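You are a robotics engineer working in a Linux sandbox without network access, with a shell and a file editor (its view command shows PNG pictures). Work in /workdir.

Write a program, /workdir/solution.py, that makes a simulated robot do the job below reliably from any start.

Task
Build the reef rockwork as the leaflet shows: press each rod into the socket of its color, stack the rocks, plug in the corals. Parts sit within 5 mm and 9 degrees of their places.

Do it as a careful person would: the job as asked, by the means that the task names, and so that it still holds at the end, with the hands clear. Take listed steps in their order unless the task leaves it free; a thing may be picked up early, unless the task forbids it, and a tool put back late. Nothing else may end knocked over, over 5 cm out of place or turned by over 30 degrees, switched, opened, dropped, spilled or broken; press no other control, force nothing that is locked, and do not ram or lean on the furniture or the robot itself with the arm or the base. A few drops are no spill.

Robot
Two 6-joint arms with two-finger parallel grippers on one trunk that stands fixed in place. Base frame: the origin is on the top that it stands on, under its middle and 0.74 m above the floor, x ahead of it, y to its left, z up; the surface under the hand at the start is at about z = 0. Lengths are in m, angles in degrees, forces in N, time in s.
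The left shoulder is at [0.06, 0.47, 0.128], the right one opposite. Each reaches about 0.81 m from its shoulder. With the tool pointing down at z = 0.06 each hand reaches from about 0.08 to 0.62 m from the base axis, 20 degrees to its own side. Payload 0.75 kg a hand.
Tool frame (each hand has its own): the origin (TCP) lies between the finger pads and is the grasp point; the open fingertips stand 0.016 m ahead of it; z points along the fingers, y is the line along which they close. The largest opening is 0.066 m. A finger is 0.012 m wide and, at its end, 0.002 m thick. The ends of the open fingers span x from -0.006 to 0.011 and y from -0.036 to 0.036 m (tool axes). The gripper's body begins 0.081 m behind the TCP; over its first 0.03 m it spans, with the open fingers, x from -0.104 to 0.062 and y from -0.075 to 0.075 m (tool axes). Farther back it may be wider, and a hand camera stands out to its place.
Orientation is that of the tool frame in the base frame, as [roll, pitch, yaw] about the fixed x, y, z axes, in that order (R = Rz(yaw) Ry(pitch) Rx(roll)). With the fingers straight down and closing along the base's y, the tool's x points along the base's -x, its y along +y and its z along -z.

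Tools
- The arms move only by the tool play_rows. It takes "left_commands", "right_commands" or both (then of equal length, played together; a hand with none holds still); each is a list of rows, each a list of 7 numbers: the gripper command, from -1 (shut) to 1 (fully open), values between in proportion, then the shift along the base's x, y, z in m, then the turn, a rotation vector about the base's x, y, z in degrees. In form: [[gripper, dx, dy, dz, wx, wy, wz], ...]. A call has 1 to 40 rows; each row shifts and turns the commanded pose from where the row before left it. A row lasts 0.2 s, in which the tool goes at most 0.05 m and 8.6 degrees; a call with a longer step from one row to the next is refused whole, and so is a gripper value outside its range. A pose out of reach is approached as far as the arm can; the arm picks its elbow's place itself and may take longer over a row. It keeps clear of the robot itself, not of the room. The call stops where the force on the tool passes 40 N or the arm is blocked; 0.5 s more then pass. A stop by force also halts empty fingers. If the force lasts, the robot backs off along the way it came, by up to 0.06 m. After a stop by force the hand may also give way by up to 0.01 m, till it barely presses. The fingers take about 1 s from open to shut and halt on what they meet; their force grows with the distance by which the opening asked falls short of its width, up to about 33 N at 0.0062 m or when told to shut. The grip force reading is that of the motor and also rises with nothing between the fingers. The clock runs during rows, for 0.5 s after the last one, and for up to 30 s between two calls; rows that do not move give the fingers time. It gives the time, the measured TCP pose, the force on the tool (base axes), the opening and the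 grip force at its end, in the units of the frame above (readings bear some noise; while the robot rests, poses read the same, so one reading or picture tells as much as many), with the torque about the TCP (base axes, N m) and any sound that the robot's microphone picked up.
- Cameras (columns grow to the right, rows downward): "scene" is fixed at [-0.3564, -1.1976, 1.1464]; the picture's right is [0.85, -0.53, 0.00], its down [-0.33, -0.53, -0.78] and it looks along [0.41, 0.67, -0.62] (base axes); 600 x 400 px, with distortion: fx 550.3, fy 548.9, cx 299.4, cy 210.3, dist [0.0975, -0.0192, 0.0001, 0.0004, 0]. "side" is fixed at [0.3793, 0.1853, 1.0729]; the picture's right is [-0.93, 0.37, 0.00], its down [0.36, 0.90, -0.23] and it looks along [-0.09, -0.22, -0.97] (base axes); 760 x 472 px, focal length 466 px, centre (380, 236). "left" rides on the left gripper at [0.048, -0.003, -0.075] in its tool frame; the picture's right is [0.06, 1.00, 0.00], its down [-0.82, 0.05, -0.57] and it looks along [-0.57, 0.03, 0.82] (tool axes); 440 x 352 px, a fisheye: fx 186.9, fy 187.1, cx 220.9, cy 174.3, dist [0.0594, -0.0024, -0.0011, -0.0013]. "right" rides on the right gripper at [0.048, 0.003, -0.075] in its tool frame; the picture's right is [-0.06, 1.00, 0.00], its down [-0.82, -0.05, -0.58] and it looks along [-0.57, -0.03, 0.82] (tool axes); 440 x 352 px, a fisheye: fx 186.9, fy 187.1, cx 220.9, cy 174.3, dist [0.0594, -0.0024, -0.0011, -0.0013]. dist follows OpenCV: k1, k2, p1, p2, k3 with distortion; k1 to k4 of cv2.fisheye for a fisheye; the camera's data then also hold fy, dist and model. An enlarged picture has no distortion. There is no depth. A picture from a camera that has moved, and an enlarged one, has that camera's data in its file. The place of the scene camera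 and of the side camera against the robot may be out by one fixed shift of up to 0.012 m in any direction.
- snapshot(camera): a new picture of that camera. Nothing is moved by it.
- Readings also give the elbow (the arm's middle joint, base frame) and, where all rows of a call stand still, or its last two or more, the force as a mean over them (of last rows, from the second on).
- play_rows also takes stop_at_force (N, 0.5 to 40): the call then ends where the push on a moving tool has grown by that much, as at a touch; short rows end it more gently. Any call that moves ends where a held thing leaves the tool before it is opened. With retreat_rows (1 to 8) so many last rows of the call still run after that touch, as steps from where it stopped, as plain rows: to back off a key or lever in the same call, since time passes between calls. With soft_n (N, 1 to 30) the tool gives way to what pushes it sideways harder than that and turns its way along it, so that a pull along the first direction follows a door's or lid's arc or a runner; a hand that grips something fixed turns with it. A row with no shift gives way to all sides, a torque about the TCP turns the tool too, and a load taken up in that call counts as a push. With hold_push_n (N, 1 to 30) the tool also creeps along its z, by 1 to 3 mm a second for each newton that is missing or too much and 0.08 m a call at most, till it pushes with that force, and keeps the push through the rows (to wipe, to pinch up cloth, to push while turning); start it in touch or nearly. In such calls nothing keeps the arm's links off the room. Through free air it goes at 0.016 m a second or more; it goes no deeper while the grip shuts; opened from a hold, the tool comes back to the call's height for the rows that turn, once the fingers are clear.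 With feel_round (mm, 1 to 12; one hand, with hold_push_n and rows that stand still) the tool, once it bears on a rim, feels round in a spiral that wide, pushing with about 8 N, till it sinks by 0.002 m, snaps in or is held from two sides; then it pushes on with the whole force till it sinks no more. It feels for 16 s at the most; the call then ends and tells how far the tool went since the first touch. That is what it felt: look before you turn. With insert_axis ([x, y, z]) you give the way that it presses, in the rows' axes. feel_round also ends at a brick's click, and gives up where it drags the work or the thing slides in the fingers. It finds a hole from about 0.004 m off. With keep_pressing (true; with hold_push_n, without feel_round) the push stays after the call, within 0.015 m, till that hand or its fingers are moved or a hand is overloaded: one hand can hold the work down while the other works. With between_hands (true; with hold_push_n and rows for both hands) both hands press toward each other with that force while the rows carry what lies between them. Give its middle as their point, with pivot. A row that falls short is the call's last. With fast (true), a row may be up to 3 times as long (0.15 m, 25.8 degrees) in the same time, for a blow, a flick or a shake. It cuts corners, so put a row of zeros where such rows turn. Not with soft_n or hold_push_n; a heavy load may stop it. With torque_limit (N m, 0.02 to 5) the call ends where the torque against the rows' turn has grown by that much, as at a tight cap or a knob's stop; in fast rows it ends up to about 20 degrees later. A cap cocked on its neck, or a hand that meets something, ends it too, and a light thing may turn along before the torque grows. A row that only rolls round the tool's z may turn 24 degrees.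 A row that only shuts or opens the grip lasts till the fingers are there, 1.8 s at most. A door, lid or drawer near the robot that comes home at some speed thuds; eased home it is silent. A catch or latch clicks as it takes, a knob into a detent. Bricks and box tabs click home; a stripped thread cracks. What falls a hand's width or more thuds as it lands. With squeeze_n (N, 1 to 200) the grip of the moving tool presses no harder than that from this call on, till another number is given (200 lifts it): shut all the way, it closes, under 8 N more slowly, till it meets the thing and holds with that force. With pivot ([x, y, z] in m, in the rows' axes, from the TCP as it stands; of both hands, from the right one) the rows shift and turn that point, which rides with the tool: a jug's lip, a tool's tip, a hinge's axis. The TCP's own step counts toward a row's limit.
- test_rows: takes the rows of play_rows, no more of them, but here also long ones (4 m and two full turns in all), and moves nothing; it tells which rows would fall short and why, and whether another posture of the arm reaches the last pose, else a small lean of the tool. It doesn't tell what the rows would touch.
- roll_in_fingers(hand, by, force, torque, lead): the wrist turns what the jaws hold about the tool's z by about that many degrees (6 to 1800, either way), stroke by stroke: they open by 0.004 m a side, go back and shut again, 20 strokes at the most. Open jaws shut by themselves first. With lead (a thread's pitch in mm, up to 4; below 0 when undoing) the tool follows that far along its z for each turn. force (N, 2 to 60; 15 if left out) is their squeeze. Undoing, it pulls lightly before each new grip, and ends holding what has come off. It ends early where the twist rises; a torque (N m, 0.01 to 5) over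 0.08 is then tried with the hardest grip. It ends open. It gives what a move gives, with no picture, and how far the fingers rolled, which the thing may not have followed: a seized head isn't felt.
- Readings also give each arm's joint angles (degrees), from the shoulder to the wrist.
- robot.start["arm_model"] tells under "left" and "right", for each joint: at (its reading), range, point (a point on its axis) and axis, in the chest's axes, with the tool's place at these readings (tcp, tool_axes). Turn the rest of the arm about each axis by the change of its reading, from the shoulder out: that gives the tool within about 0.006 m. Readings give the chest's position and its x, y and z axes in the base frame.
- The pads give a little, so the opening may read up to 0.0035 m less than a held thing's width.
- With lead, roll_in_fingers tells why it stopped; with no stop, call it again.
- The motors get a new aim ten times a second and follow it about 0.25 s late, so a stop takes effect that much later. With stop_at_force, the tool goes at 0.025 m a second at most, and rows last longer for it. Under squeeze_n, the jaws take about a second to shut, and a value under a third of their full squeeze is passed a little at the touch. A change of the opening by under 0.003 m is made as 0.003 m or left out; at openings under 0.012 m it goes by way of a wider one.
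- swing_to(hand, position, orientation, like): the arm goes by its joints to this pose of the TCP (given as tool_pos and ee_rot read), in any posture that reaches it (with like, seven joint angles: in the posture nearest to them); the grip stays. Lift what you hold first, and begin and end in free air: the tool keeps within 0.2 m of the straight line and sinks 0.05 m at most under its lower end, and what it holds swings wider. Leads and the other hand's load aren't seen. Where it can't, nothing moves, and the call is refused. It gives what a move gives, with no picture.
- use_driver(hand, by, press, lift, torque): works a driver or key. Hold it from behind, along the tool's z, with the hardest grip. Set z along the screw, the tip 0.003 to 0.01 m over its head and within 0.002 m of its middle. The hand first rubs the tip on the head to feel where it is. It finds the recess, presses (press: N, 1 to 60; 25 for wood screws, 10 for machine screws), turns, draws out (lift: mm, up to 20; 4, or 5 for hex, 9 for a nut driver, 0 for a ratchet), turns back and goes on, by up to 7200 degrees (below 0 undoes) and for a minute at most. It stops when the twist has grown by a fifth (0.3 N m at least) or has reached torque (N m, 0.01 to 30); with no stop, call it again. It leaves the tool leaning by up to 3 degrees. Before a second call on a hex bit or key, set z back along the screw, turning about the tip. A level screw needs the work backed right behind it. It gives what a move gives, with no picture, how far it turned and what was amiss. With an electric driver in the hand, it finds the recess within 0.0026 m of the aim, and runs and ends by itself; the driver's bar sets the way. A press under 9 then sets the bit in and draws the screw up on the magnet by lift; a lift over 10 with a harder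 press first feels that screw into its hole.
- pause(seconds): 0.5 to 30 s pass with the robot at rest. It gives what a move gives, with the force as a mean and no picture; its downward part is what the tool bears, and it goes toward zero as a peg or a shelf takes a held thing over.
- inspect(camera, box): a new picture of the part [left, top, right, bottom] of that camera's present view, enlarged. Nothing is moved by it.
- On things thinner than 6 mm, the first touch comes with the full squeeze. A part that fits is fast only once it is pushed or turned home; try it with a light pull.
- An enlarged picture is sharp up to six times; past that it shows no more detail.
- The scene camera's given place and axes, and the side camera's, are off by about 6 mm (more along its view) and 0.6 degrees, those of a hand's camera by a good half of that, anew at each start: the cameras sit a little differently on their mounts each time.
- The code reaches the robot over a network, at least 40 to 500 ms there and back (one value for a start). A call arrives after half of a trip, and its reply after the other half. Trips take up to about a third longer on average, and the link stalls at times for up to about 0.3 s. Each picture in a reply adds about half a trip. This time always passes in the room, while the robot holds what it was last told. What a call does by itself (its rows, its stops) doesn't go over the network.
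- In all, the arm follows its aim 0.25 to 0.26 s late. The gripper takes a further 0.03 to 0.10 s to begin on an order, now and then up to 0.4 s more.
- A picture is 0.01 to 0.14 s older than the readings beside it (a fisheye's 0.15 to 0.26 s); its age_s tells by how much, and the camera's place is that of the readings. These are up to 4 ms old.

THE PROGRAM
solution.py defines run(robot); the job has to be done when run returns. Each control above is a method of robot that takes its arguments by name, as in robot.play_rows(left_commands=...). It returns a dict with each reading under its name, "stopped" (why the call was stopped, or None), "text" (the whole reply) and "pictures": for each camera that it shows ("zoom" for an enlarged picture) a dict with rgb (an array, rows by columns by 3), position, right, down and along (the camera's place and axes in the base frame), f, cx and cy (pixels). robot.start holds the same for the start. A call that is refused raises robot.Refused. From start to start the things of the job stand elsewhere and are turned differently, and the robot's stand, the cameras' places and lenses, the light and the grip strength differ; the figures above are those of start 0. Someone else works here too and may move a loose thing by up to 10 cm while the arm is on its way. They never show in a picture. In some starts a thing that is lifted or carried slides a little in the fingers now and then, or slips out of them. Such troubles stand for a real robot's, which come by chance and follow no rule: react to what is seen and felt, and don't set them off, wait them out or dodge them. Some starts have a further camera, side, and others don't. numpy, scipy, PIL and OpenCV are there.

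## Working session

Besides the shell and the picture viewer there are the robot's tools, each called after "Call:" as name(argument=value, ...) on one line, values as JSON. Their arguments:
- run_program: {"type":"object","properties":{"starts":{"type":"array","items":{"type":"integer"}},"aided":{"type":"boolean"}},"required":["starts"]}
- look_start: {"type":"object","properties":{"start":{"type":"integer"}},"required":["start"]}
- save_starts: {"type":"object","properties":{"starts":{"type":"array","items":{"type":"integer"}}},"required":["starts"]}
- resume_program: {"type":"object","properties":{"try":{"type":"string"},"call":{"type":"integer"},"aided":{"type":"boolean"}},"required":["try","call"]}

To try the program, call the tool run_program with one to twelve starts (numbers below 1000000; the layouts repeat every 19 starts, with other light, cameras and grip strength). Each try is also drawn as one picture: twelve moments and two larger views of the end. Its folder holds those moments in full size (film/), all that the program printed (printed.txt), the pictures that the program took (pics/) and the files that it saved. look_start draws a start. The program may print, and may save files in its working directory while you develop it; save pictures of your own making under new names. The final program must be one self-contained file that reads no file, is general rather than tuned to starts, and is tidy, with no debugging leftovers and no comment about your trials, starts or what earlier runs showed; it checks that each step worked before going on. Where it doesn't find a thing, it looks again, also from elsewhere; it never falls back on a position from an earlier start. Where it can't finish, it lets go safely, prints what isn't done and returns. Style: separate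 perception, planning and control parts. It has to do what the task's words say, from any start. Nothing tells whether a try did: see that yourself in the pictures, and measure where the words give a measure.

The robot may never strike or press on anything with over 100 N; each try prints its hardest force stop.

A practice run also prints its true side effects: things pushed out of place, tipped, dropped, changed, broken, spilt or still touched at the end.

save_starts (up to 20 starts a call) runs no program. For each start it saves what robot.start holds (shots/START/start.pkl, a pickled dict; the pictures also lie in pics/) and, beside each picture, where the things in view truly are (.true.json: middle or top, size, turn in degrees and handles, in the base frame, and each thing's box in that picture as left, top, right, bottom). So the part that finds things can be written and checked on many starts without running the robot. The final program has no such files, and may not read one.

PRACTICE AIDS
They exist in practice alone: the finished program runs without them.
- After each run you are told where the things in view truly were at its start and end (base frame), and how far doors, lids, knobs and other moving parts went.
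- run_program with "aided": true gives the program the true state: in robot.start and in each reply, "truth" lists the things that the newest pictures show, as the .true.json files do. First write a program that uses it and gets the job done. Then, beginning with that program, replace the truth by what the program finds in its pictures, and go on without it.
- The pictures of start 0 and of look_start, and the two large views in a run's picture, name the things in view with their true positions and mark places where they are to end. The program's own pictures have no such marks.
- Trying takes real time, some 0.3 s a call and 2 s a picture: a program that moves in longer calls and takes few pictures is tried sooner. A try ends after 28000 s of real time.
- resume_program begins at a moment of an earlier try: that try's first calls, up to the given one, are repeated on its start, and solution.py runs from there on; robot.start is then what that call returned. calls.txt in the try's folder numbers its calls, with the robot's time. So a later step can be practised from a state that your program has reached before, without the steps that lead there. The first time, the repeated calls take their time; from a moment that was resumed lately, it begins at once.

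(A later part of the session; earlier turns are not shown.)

```bash
cd /workdir && wc -l dev/src/*.py
```

```text
    13 dev/src/00_head.py
    70 dev/src/10_kit.py
   159 dev/src/20_geometry.py
    39 dev/src/22_block.py
   130 dev/src/25_camera.py
   330 dev/src/28_parts.py
    94 dev/src/30_view.py
   150 dev/src/35_contour.py
    74 dev/src/40_plate.py
   121 dev/src/45_search.py
    82 dev/src/47_track.py
   122 dev/src/50_space.py
    78 dev/src/55_looks.py
   160 dev/src/60_grasps.py
   173 dev/src/70_arm.py
   135 dev/src/75_crew.py
   246 dev/src/80_job.py
  2176 total
```

```bash
cd /workdir && cat dev/src/80_job.py
```

```text
# =============================================================================
# Control: the job
# =============================================================================

SLIDING_FORCE, SEATING_FORCE = 5.0, 30.0
ENTRY = 0.005  # a part that has gone in so far is past the chamfers
ATTEMPTS = 10


class Builder:
    """Puts in the parts one after the other, and checks each with the hand cameras."""

    def __init__(self, robot):
        self.robot = robot
        self.scene = Scene()
        self.crew = Crew(robot, self.scene)
        self.planner = Planner(self.scene, self.crew.models)

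    def build(self):
        self.crew.prepare()
        for part in self.scene.parts:
            self.install(part)

    def install(self, part):
        for _ in range(ATTEMPTS):
            try:
                if self.advance(part):
                    return
            except (Trouble, self.robot.Refused) as trouble:
                print(f"{part.name}: {trouble}")
                part.placed = False
                self.recover()
        raise Trouble(f"the {part.name} could not be put in")

    def advance(self, part):
        """Does the next thing that a part needs; tells whether it now sits in its place."""
        side = None if part.placed else self.inspect(part)
        if part.placed and isinstance(part, Rock) and self.scene.seated(part):
            return True
        carry = self.planner.press(part) if part.placed and isinstance(part, Rod) else self.planner.carry(part, side)
        if carry is None:
            raise Trouble("no arm can take it")
        arm = self.crew.take_turn(carry.side)
        if part.placed:
            pressed = self.press(arm, part, carry) if isinstance(part, Rod) else self.reseat(arm, part, carry)
        else:
            self.pick(arm, part, carry)
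            if not carry.final:
                self.set_down(arm, carry.target)
                return False
            pressed = self.deliver(arm, carry)
        return self.check(arm, part) and pressed

    def inspect(self, part):
        """Takes a close look at a part and at what is near it; tells which arm did."""
        if part.frame is None:
            self.crew.find_missing(self.crew.survey(vary=1.0))
        if part.frame is None:
            raise Trouble("not found")
        carry = self.planner.carry(part)
        if carry is None:
            arm, near = self.crew.take_turn("left" if part.frame[1, 3] > 0 else "right"), None
        else:
            arm = self.crew.take_turn(carry.side)
            near = arm.model.solve(shifted(carry.source @ carry.grasp, 0.08 * UP))
        arm.set_fingers(FULL_GAP)
        views = self.crew.look_round(arm, outline_points(part), [part], near, above=LOOSE_TOP + 0.01)
        if not track(part, views, self.scene):
            part.frame = None
            raise Trouble("it is not where it was")
        track_neighbours(part, views, self.scene)
        part.placed = self.scene.engaged(part)
        return arm.side

    def grasp(self, arm, part, carry):
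        """Closes the fingers on a part, after a last look from straight above it."""
        rise = approach_height(part, carry.source, carry.grasp)
        arm.set_fingers(part.opening)
        self.crew.travel(arm, arm.model.solve(shifted(carry.source @ carry.grasp, rise * UP)))
        view = self.crew.look(arm, apply(carry.source, part.cloud), 15)
        fit = fit_close(part, view, self.scene, carry.source)
        if not convincing(fit):
            raise Trouble("it has moved")
        part.frame = nearest(part.equivalents(fit.frame), carry.source)
        tool = part.frame @ carry.grasp
        arm.settle(shifted(tool, rise * UP), PAD, within=0.0012)
        arm.line(tool, step=0.01, free=False)
        miss = apply(arm.tool, PAD) - apply(tool, PAD)
        if norm(miss) > 0.005:
            raise Trouble("the fingers met something")
        if abs(miss[2]) > 0.001:
            arm.line(shifted(tool, -miss[2] * UP), free=False)
        arm.set_fingers(0.0)
        if not part.grip[0] < arm.gap < part.grip[1]:
            raise Trouble("the fingers missed it")
        arm.load, arm.held = part, inverse(arm.tool) @ part.frame
        arm.held[1, 3] = inverse(carry.grasp)[1, 3]
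        part.frame, part.placed = None, False
        return rise

    def pick(self, arm, part, carry):
        rise = self.grasp(arm, part, carry)
        self.lift(arm, max(rise, 0.045))
        self.measure_load(arm)

    def lift(self, arm, height):
        """Goes straight up, as far as the arm can."""
        for share in (1.0, 0.75, 0.5, 0.25):
            target = shifted(arm.aimed, share * height * UP)
            if arm.model.slack(arm.model.solve(target)) > -rad(2.5):
                return arm.line(target, step=0.012, free=False)

    def measure_load(self, arm):
        if arm.gap < arm.load.grip[0]:
            raise Trouble("it slipped out of the fingers")
        view = self.crew.look_at_load(arm)
        arm.held = inverse(view.tool) @ fit_held(arm.load, view, arm.held).frame

    def deliver(self, arm, carry):
        """Brings the held part to its place and lets go; tells whether it was pressed home."""
        part = arm.load
        for _ in range(4):
            self.sight_supports(arm, self.hover_pose(arm, carry))
            self.crew.travel(arm, arm.model.solve(self.hover_pose(arm, carry)))
            self.measure_load(arm)
            goal = self.seat_pose(arm, carry)
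            arm.settle(shifted(goal @ inverse(arm.held), (part.depth + 0.004) * UP), arm.held[:3, 3])
            height, home = self.insert(arm, goal)
            if height < part.depth - ENTRY:
                self.release(arm, shifted(goal, max(height, 0.0) * UP), placed=True)
                return home
            print(f"{part.name}: it does not go in")
            self.lift(arm, 0.02)
        raise Trouble("it did not go in")

    def seat_pose(self, arm, carry):
        """The held part's goal, turned as planned if the part's turn is free."""
        goals = arm.load.equivalents(self.scene.goal(arm.load))
        goal = nearest(goals, carry.target)
        if arm.model.slack(arm.model.solve(goal @ inverse(arm.held))) < 0:
            goals, merit = self.planner.at_seat(arm.side, arm.load, inverse(arm.held)[None])
            if not np.isfinite(merit[0]):
                raise Trouble("its place is out of reach with this grip")
            goal = carry.target = goals[0]
        return goal

    def hover_pose(self, arm, carry):
        return shifted(self.seat_pose(arm, carry) @ inverse(arm.held), (arm.load.depth + CLEAR_ABOVE) * UP)

    def sight_supports(self, arm, hover):
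        """Measures what the held part is to go into or onto; follows the plate if that has been moved."""
        scene, part, near = self.scene, arm.load, arm.model.solve(hover)
        for _ in range(3):
            points = np.vstack([entry + lathe((0.013, 0.0), (0.005, -0.012), count=4) for entry in scene.entries(part)])
            views = self.crew.look_round(arm, points, part.supports, near, above=scene.top() + 0.012, margin=16)
            if fit_supports(part, views, scene):
                return
            print(f"{part.name}: looking for the plate")
            views = self.crew.look_round(arm, outline_points(scene.plate), [scene.plate], near, above=scene.top() + 0.05)
            track(scene.plate, views, scene)
        raise Trouble("its place was not found")

    def insert(self, arm, goal):
        """Lowers the held part toward its goal; tells how far short it ends, and whether it is home."""
        part = arm.load
        height, home = arm.bear_down(goal @ inverse(arm.held), arm.held[:3, 3], part.depth - ENTRY,
                                     SLIDING_FORCE if isinstance(part, Rock) else SEATING_FORCE)
        if arm.gap < part.grip[0]:
            raise Trouble("it slipped out of the fingers")
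        return height, home or isinstance(part, Rock)

    def set_down(self, arm, frame):
        """Puts the held part on the table."""
        self.crew.travel(arm, arm.model.solve(shifted(frame @ inverse(arm.held), 0.05 * UP)))
        self.measure_load(arm)
        target = frame @ inverse(arm.held)
        arm.line(shifted(target, 0.012 * UP), step=0.012)
        arm.bear_down(shifted(target, -0.008 * UP), arm.held[:3, 3], -1.0, 0.0)
        self.release(arm, arm.tool @ arm.held, placed=False)

    def release(self, arm, frame, placed):
        part, arm.load = arm.load, None
        part.frame, part.placed = frame, placed
        arm.set_fingers(part.opening)
        self.lift(arm, approach_height(part, frame, inverse(arm.held)) + 0.01)

    def check(self, arm, part):
        """Looks whether a part that has just been put in sits in its place."""
        scene, points = self.scene, outline_points(part)
        views = [self.crew.look(arm, points, 25)] + self.crew.look_round(arm, points, [part], margin=25, count=1)
        part.placed = False
        fit_plate(part.middle, views, scene)
        fit = fit_built(part, views, scene, part.frame)
        if not convincing(fit):
            raise Trouble("it is not where it was put")
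        part.frame = fit.frame
        part.placed = scene.engaged(part)
        if scene.seated(part) and isinstance(part, Rod):
            part.frame = scene.goal(part)
        return scene.seated(part)

    def reseat(self, arm, part, carry):
        """Takes a part that is in or on its supports again, and brings it home."""
        self.grasp(arm, part, carry)
        goal = self.seat_pose(arm, carry)
        if isinstance(part, Rock):
            height = apply(arm.tool, arm.held[:3, 3])[2] - goal[2, 3]
            arm.line(shifted(goal @ inverse(arm.held), (height + 0.004) * UP), free=False)
        home = self.insert(arm, goal)[1]
        self.release(arm, goal, placed=True)
        return home

    def press(self, arm, rod, carry):
        """Presses a rod home by its top, with the shut fingers."""
        top, tool = apply(inverse(carry.grasp), UP * rod.height), carry.source @ carry.grasp
        arm.set_fingers(0.0)
        self.crew.travel(arm, arm.model.solve(shifted(tool, 0.025 * UP)))
        arm.settle(shifted(tool, 0.005 * UP), top, within=0.0008, tries=5)
        home = arm.bear_down(shifted(tool, (rod.seat[2, 3] - rod.frame[2, 3]) * UP), top, np.inf, SEATING_FORCE)[1]
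        self.lift(arm, 0.04)
        arm.set_fingers(rod.opening)
        rod.frame = self.scene.goal(rod)
        return home

    def recover(self):
        """Leaves both hands empty and clear of the work."""
        for arm in self.crew.arms.values():
            if arm.load is not None and arm.gap < arm.load.grip[0]:
                arm.load = None
            if arm.load is None and arm.opening == 0.0:
                arm.set_fingers(0.046)
            arm.aimed = arm.tool
            if arm.tool[2, 3] < 0.2:
                self.lift(arm, 0.05)
            if arm.load is not None:
                self.set_down(arm, self.planner.nearest_stop(arm.side, arm.load, inverse(arm.held), arm.tool[:3, 3]))


def run(robot):
    builder = Builder(robot)
    try:
        builder.build()
    except (Trouble, robot.Refused) as trouble:
        print(f"Stopped: {trouble}")
    for arm in builder.crew.arms.values():
        builder.crew.rest(arm)
```

```bash
cd /workdir && cat dev/src/70_arm.py dev/src/75_crew.py
```

```text
# =============================================================================
# Control: one arm
# =============================================================================

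STIFFNESS = np.array([240.0, 240.0, 215.0, 65.0, 65.0, 65.0])  # of the joints, in N m per radian
LIGHT_FORCE = 10.0
PICTURE_AGE = 0.4  # a picture lags the readings by less than this


class Trouble(Exception):
    """A step did not go as planned."""


class Arm:
    """Moves one arm in the calibrated frame and makes up for its joints' friction."""

    def __init__(self, robot, side):
        self.robot, self.side = robot, side
        self.model = ArmModel(robot.start, side)
        self.opening = FULL_GAP
        self.load, self.held = None, None  # the part in the fingers, and its pose in the tool frame
        self.command = tool_of(robot.start, side)
        self.sag = np.zeros(6)  # command minus reading, without the friction's share
        self._read(robot.start)
        self.sense = np.zeros(6)  # the way each joint last turned, and where it then was
        self.mark = self.motors
        self.aimed = self.tool

    def _read(self, reply):
        self.reply = reply
        self.motors = self.model.solve(tool_of(reply, self.side))
        self.gap = reply[self.side + "_finger_gap"]

    @property
    def joints(self):
        return self.motors + self.model.offsets

    @property
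    def tool(self):
        return self.model.forward(self.joints)

    @property
    def friction(self):
        """By how much each joint trails its command."""
        stretch = norm(self.model.links(self.motors)[1][:2] - self.model.shoulder[:2])
        return rad([0.27, 0.2 + 0.7 * stretch, 0.41, 0.12, 0.1, 0.22])

    def _play(self, commands, still, **options):
        """Sends commanded poses as rows; tells why the robot stopped, if it did."""
        grip = float(np.clip(2 * self.opening / FULL_GAP - 1, -1.0, 1.0))
        commands = list(commands) + [commands[-1]] * still
        for first in range(0, len(commands), 40):
            rows = []
            for command in commands[first:first + 40]:
                step = difference(self.command, command)
                rows.append([grip, *step[:3].tolist(), *np.degrees(step[3:]).tolist()])
                self.command = command
            self._read(self.robot.play_rows(**{self.side + "_commands": rows}, **options))
            if self.reply["stopped"]:
                self.command = tool_of(self.reply, self.side)
                return self.reply["stopped"]
            if "out of reach" in self.reply["text"]:
                self.command = self.model.forward(self.motors + self.sag + self.sense * self.friction)
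                return "out of reach"
        return None

    def _aim(self, aims, step, still=1, **options):
        """Commands joint vectors, with as many rows between them as keep the steps short."""
        rows = [self.model.solve(self.command)]
        for aim in np.clip(aims, self.model.stops[0] + rad(0.7), self.model.stops[1] - rad(0.7)):
            for count in itertools.count(1):
                piece = np.linspace(rows[-1], aim, count + 1)
                tools = self.model.forward(piece)
                steps = np.array([difference(a, b) for a, b in zip(tools, tools[1:])])
                if norm(steps[:, :3]).max() <= step and norm(steps[:, 3:]).max() <= rad(7.5):
                    break
            rows += list(piece[1:])
        return self._play(self.model.forward(np.array(rows[1:])), still, **options)

    def follow(self, route, step=0.03, free=True, bend=0.0, **options):
        """Passes through joint waypoints; `free` says that nothing is touched on the way."""
        friction, before, aims = self.friction, self.motors, []
        for waypoint in np.asarray(route) - self.model.offsets:
            moves = np.abs(waypoint - self.mark) > rad(0.15)
            self.sense = np.where(moves, np.sign(waypoint - self.mark), self.sense)
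            self.mark = np.where(moves, waypoint, self.mark)
            aims.append(waypoint + self.sag + self.sense * friction + bend)
        stopped = self._aim(aims, step, **options)
        if free and stopped:
            raise Trouble(f"the {self.side} arm was stopped: {stopped}")
        if free:
            self.sag += np.where(np.abs(self.motors - before) > rad(3), 0.8, 0.4) * (waypoint - self.motors)
        self.aimed = self.model.forward(route[-1])
        return stopped

    def line(self, target, step=0.02, **options):
        """Moves the tool straight to a pose."""
        whole = difference(self.aimed, target)
        count = int(max(norm(whole[:3]) / step, norm(whole[3:]) / rad(6))) + 1
        route = self.model.solve(np.array([nudged(self.aimed, whole * k / count) for k in range(1, count + 1)]))
        if np.abs(np.diff(np.vstack([self.joints, route]), axis=0)).max() > rad(45):
            raise Trouble(f"the {self.side} arm cannot go straight there")
        return self.follow(route, step=step + 0.012, **options)

    def settle(self, target, point=np.zeros(3), within=0.001, tries=3):
        """Brings a point of the tool frame exactly over its place, ready to go straight down.

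        The joints stick and slip, so each correction backs them off and brings them in again,
        the way they will turn on the way down.
        """
        goal = self.model.solve(target) - self.model.offsets
        down = np.linalg.solve(self.model.jacobian(goal), np.r_[-0.01 * UP, 0, 0, 0])
        self.line(target)
        for attempt in range(tries):
            miss = apply(self.tool, point) - apply(target, point)
            sense = np.where(np.abs(down) > rad(0.15), np.sign(down), self.sense)
            if norm(miss * (1, 1, 0.5)) < within and np.all(sense == self.sense):
                break
            self.sense, self.mark = sense, goal
            aim, back = goal + self.sag + sense * self.friction, sense * (2 * self.friction + rad(0.5)) + 0.5 * down
            self._aim([aim - share * back for share in (1.0, 1.0, 0.67, 0.33, 0.0)], 0.04)
            self.sag += max(0.35, 0.7 - 0.1 * attempt) * (goal - self.motors)

    def push(self, target, point, force):
        """Aims at a pose and adds what bends the soft joints into a downward force at a point of the tool."""
        q = self.model.solve(target)
        wrench = np.r_[-force * UP, np.cross(target[:3, :3] @ point, -force * UP)]
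        return self.follow([q], step=0.008, free=False, bend=self.model.jacobian(q).T @ wrench / STIFFNESS)

    def bear_down(self, target, point, entered, most):
        """Lowers a point of the tool to its place at the target, pressing harder where it sticks.

        The force stays light above the height `entered`. Tells how far over its place the point ends,
        and whether something snapped or took the whole force there.
        """
        def height():
            return apply(self.tool, point)[2] - apply(target, point)[2]

        force, home = 0.0, False
        while height() > -0.003 and not home:
            before, light = height(), height() > entered
            if force > (min(most, LIGHT_FORCE) if light else most):
                home = before < 0.003
                break
            lead = 0.0015 if force else 0.0035 if light or before < 0.016 else 0.012
            if self.push(shifted(target, (before - lead) * UP), point, force):
                break
            home = "snap" in str(self.reply.get("heard"))
            if before - height() < 0.0008:
                force += 5.0
            elif before - height() > 0.003:
                force = max(force - 5.0, 0.0)
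        result = height(), home
        self.push(self.tool, point, 0.0)
        return result

    def set_fingers(self, opening):
        """Opens or shuts the fingers and waits for them."""
        travel, self.opening = abs(opening - self.gap), opening
        if travel > 0.002:
            self._play([self.command], 1 + int(travel / 0.015))

    def picture(self, points=None, margin=10.0):
        """The hand camera's whole picture, or an enlarged one of the region that holds the points."""
        time.sleep(PICTURE_AGE)
        if points is None:
            return self.robot.snapshot(camera=self.side)["pictures"][self.side]
        lens = self.model.lens
        pixels = np.clip(lens.project(apply(inverse(self.model.camera(self.motors)), points)), 0, lens.size)
        half = np.clip(np.ptp(pixels, axis=0).max() / 2 + margin, 30, 150)
        middle = np.clip((pixels.min(axis=0) + pixels.max(axis=0)) / 2, half, lens.size - half)
        box = [int(value) for value in np.r_[middle - half, middle + half]]
        return self.robot.inspect(camera=self.side, box=box)["pictures"]["zoom"]
# =============================================================================
# Control: both arms in the scene, and their looks
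# =============================================================================

UNSURVEYED = [Block(pose((0.3, 0.0, 0.0)), (1.0, 1.0, 0.115)), Block(pose((0.75, 0.0, 0.0)), (0.3, 1.0, 0.24))]


class Crew:
    """Moves the arms through free space, one at a time, and takes pictures with them."""

    def __init__(self, robot, scene):
        self.scene = scene
        self.arms = {side: Arm(robot, side) for side in ("left", "right")}
        self.models = [arm.model for arm in self.arms.values()]
        self.unknown = UNSURVEYED
        self.generator = np.random.default_rng(0)

    def other(self, arm):
        return next(each for each in self.arms.values() if each is not arm)

    def robot_blocks(self, arm):
        return trunk_blocks(self.models) + arm_blocks(self.other(arm).model, self.other(arm).joints)

    def space(self, arm, touched=()):
        load = None if arm.load is None else np.c_[apply(arm.held, arm.load.spheres[:, :3]), arm.load.spheres[:, 3]]
        return Space(arm.model, self.robot_blocks(arm) + self.unknown + self.scene.blocks(touched),
                     max(arm.gap, arm.opening), load, [block for thing in touched for block in thing.blocks()])

    def travel(self, arm, goal):
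        route = self.space(arm).path(arm.joints, goal)
        if route is None:
            raise Trouble(f"the {arm.side} arm has no free way")
        arm.follow(route[1:], step=0.04)

    def rest(self, arm):
        posture = polar_posture(arm.model, *REST)
        if np.abs(arm.joints - posture).max() > rad(8):
            self.travel(arm, posture)

    def take_turn(self, side):
        """Gives the table to one arm."""
        self.rest(self.other(self.arms[side]))
        return self.arms[side]

    def look(self, arm, points=None, margin=10.0):
        load = None if arm.load is None else apply(arm.held, arm.load.cloud)
        return View(arm.picture(points, margin), arm.model, arm.gap, self.robot_blocks(arm), load)

    def look_at_load(self, arm):
        return View(arm.picture(apply(arm.tool @ arm.held, arm.load.cloud), 25), arm.model, arm.gap)

    def look_round(self, arm, points, subject, near=None, above=0.0, margin=None, count=2):
        """Views of points on the subject's things from different sides; enlarged ones if a margin is given."""
        load = None if arm.load is None else apply(arm.held, arm.load.cloud)
        postures = viewpoints(self.space(arm), points, self.scene.blocks(subject) + self.robot_blocks(arm),
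                              arm.model.clear_pixels(arm.model.lens, arm.gap, load),
                              arm.joints if near is None else near, self.generator, above, count)
        if not len(postures):
            raise Trouble(f"the {arm.side} arm cannot get a view of the {subject[0].name}")
        views = []
        for posture in postures:
            self.travel(arm, posture)
            views.append(self.look(arm) if margin is None else self.look(arm, points, margin))
        return views

    def survey(self, vary=0.0):
        """Views of the whole table from high above; `vary` takes them from other places."""
        views = []
        for side in self.arms:
            arm = self.take_turn(side)
            for stand in SURVEY:
                posture = polar_posture(arm.model, *(stand + vary * self.generator.uniform(-1, 1, 4) * (15, 0.04, 0, 8)))
                if arm.model.slack(posture) > 0 and self.space(arm).path(arm.joints, posture) is not None:
                    self.travel(arm, posture)
                    views.append(self.look(arm))
        return views

    def sight_rings(self, arm, plate):
        """Sightings of the plate's rings from many postures, and where this arm last saw the plate."""
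        sightings = []
        for posture in calibration_postures(self.space(arm), plate, 10, self.generator):
            self.travel(arm, posture)
            found = ring_sightings(self.look(arm, apply(plate, SOCKETS), 28))
            rings = None if found else find_rings(self.look(arm))
            if rings is not None:
                plate = plate_through(rings)
                found = ring_sightings(self.look(arm, rings, 20))
            sightings += found
        return sightings, plate

    def prepare(self):
        """Calibrates both arms against the plate and finds where everything is."""
        for arm in self.arms.values():
            arm.set_fingers(FULL_GAP)
            self.rest(arm)
        for attempt in range(4):
            views = self.survey(vary=min(attempt, 1))
            if self.calibrate(views):
                break
        else:
            raise Trouble("the plate's rings were not seen well enough")
        for attempt in range(3):
            self.find_missing(views)
            if attempt == 2 or len(self.scene.known()) == len(self.scene.things):
                break
            views = views + self.survey(vary=1.0)
        self.unknown = UNSURVEYED[1:] if self.scene.leaflet.frame is None else []

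    def calibrate(self, views):
        for model in self.models:
            model.cast = colour_cast([view for view in views if view.model is model])
        seen = [(view.model, rings) for view in views for rings in [find_rings(view)] if rings is not None]
        for _ in range(2 if seen else 0):
            sightings = []
            for side in self.arms:
                arm = self.take_turn(side)
                own = [rings for model, rings in seen if model is arm.model] or [seen[-1][1]]
                found, plate = self.sight_rings(arm, plate_through(np.median(own, axis=0)))
                sightings.append(found)
            if min(map(len, sightings)) >= 15:
                plate, misses = calibrate(self.models, sum(sightings, []), plate)
                for arm in self.arms.values():
                    arm.aimed = arm.tool
                if np.percentile(misses, 90) < 0.0015:
                    self.scene.plate.frame = plate
                    return True
            seen = [(None, apply(plate, SOCKETS))]
        return False

    def find_missing(self, views):
        for thing in self.scene.things:
            if thing.frame is None and all(thing is not arm.load for arm in self.arms.values()):
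                fit = locate(thing, views, self.scene)
                if fit is not None and fit.agreement > 0.3:
                    thing.frame = fit.frame
```

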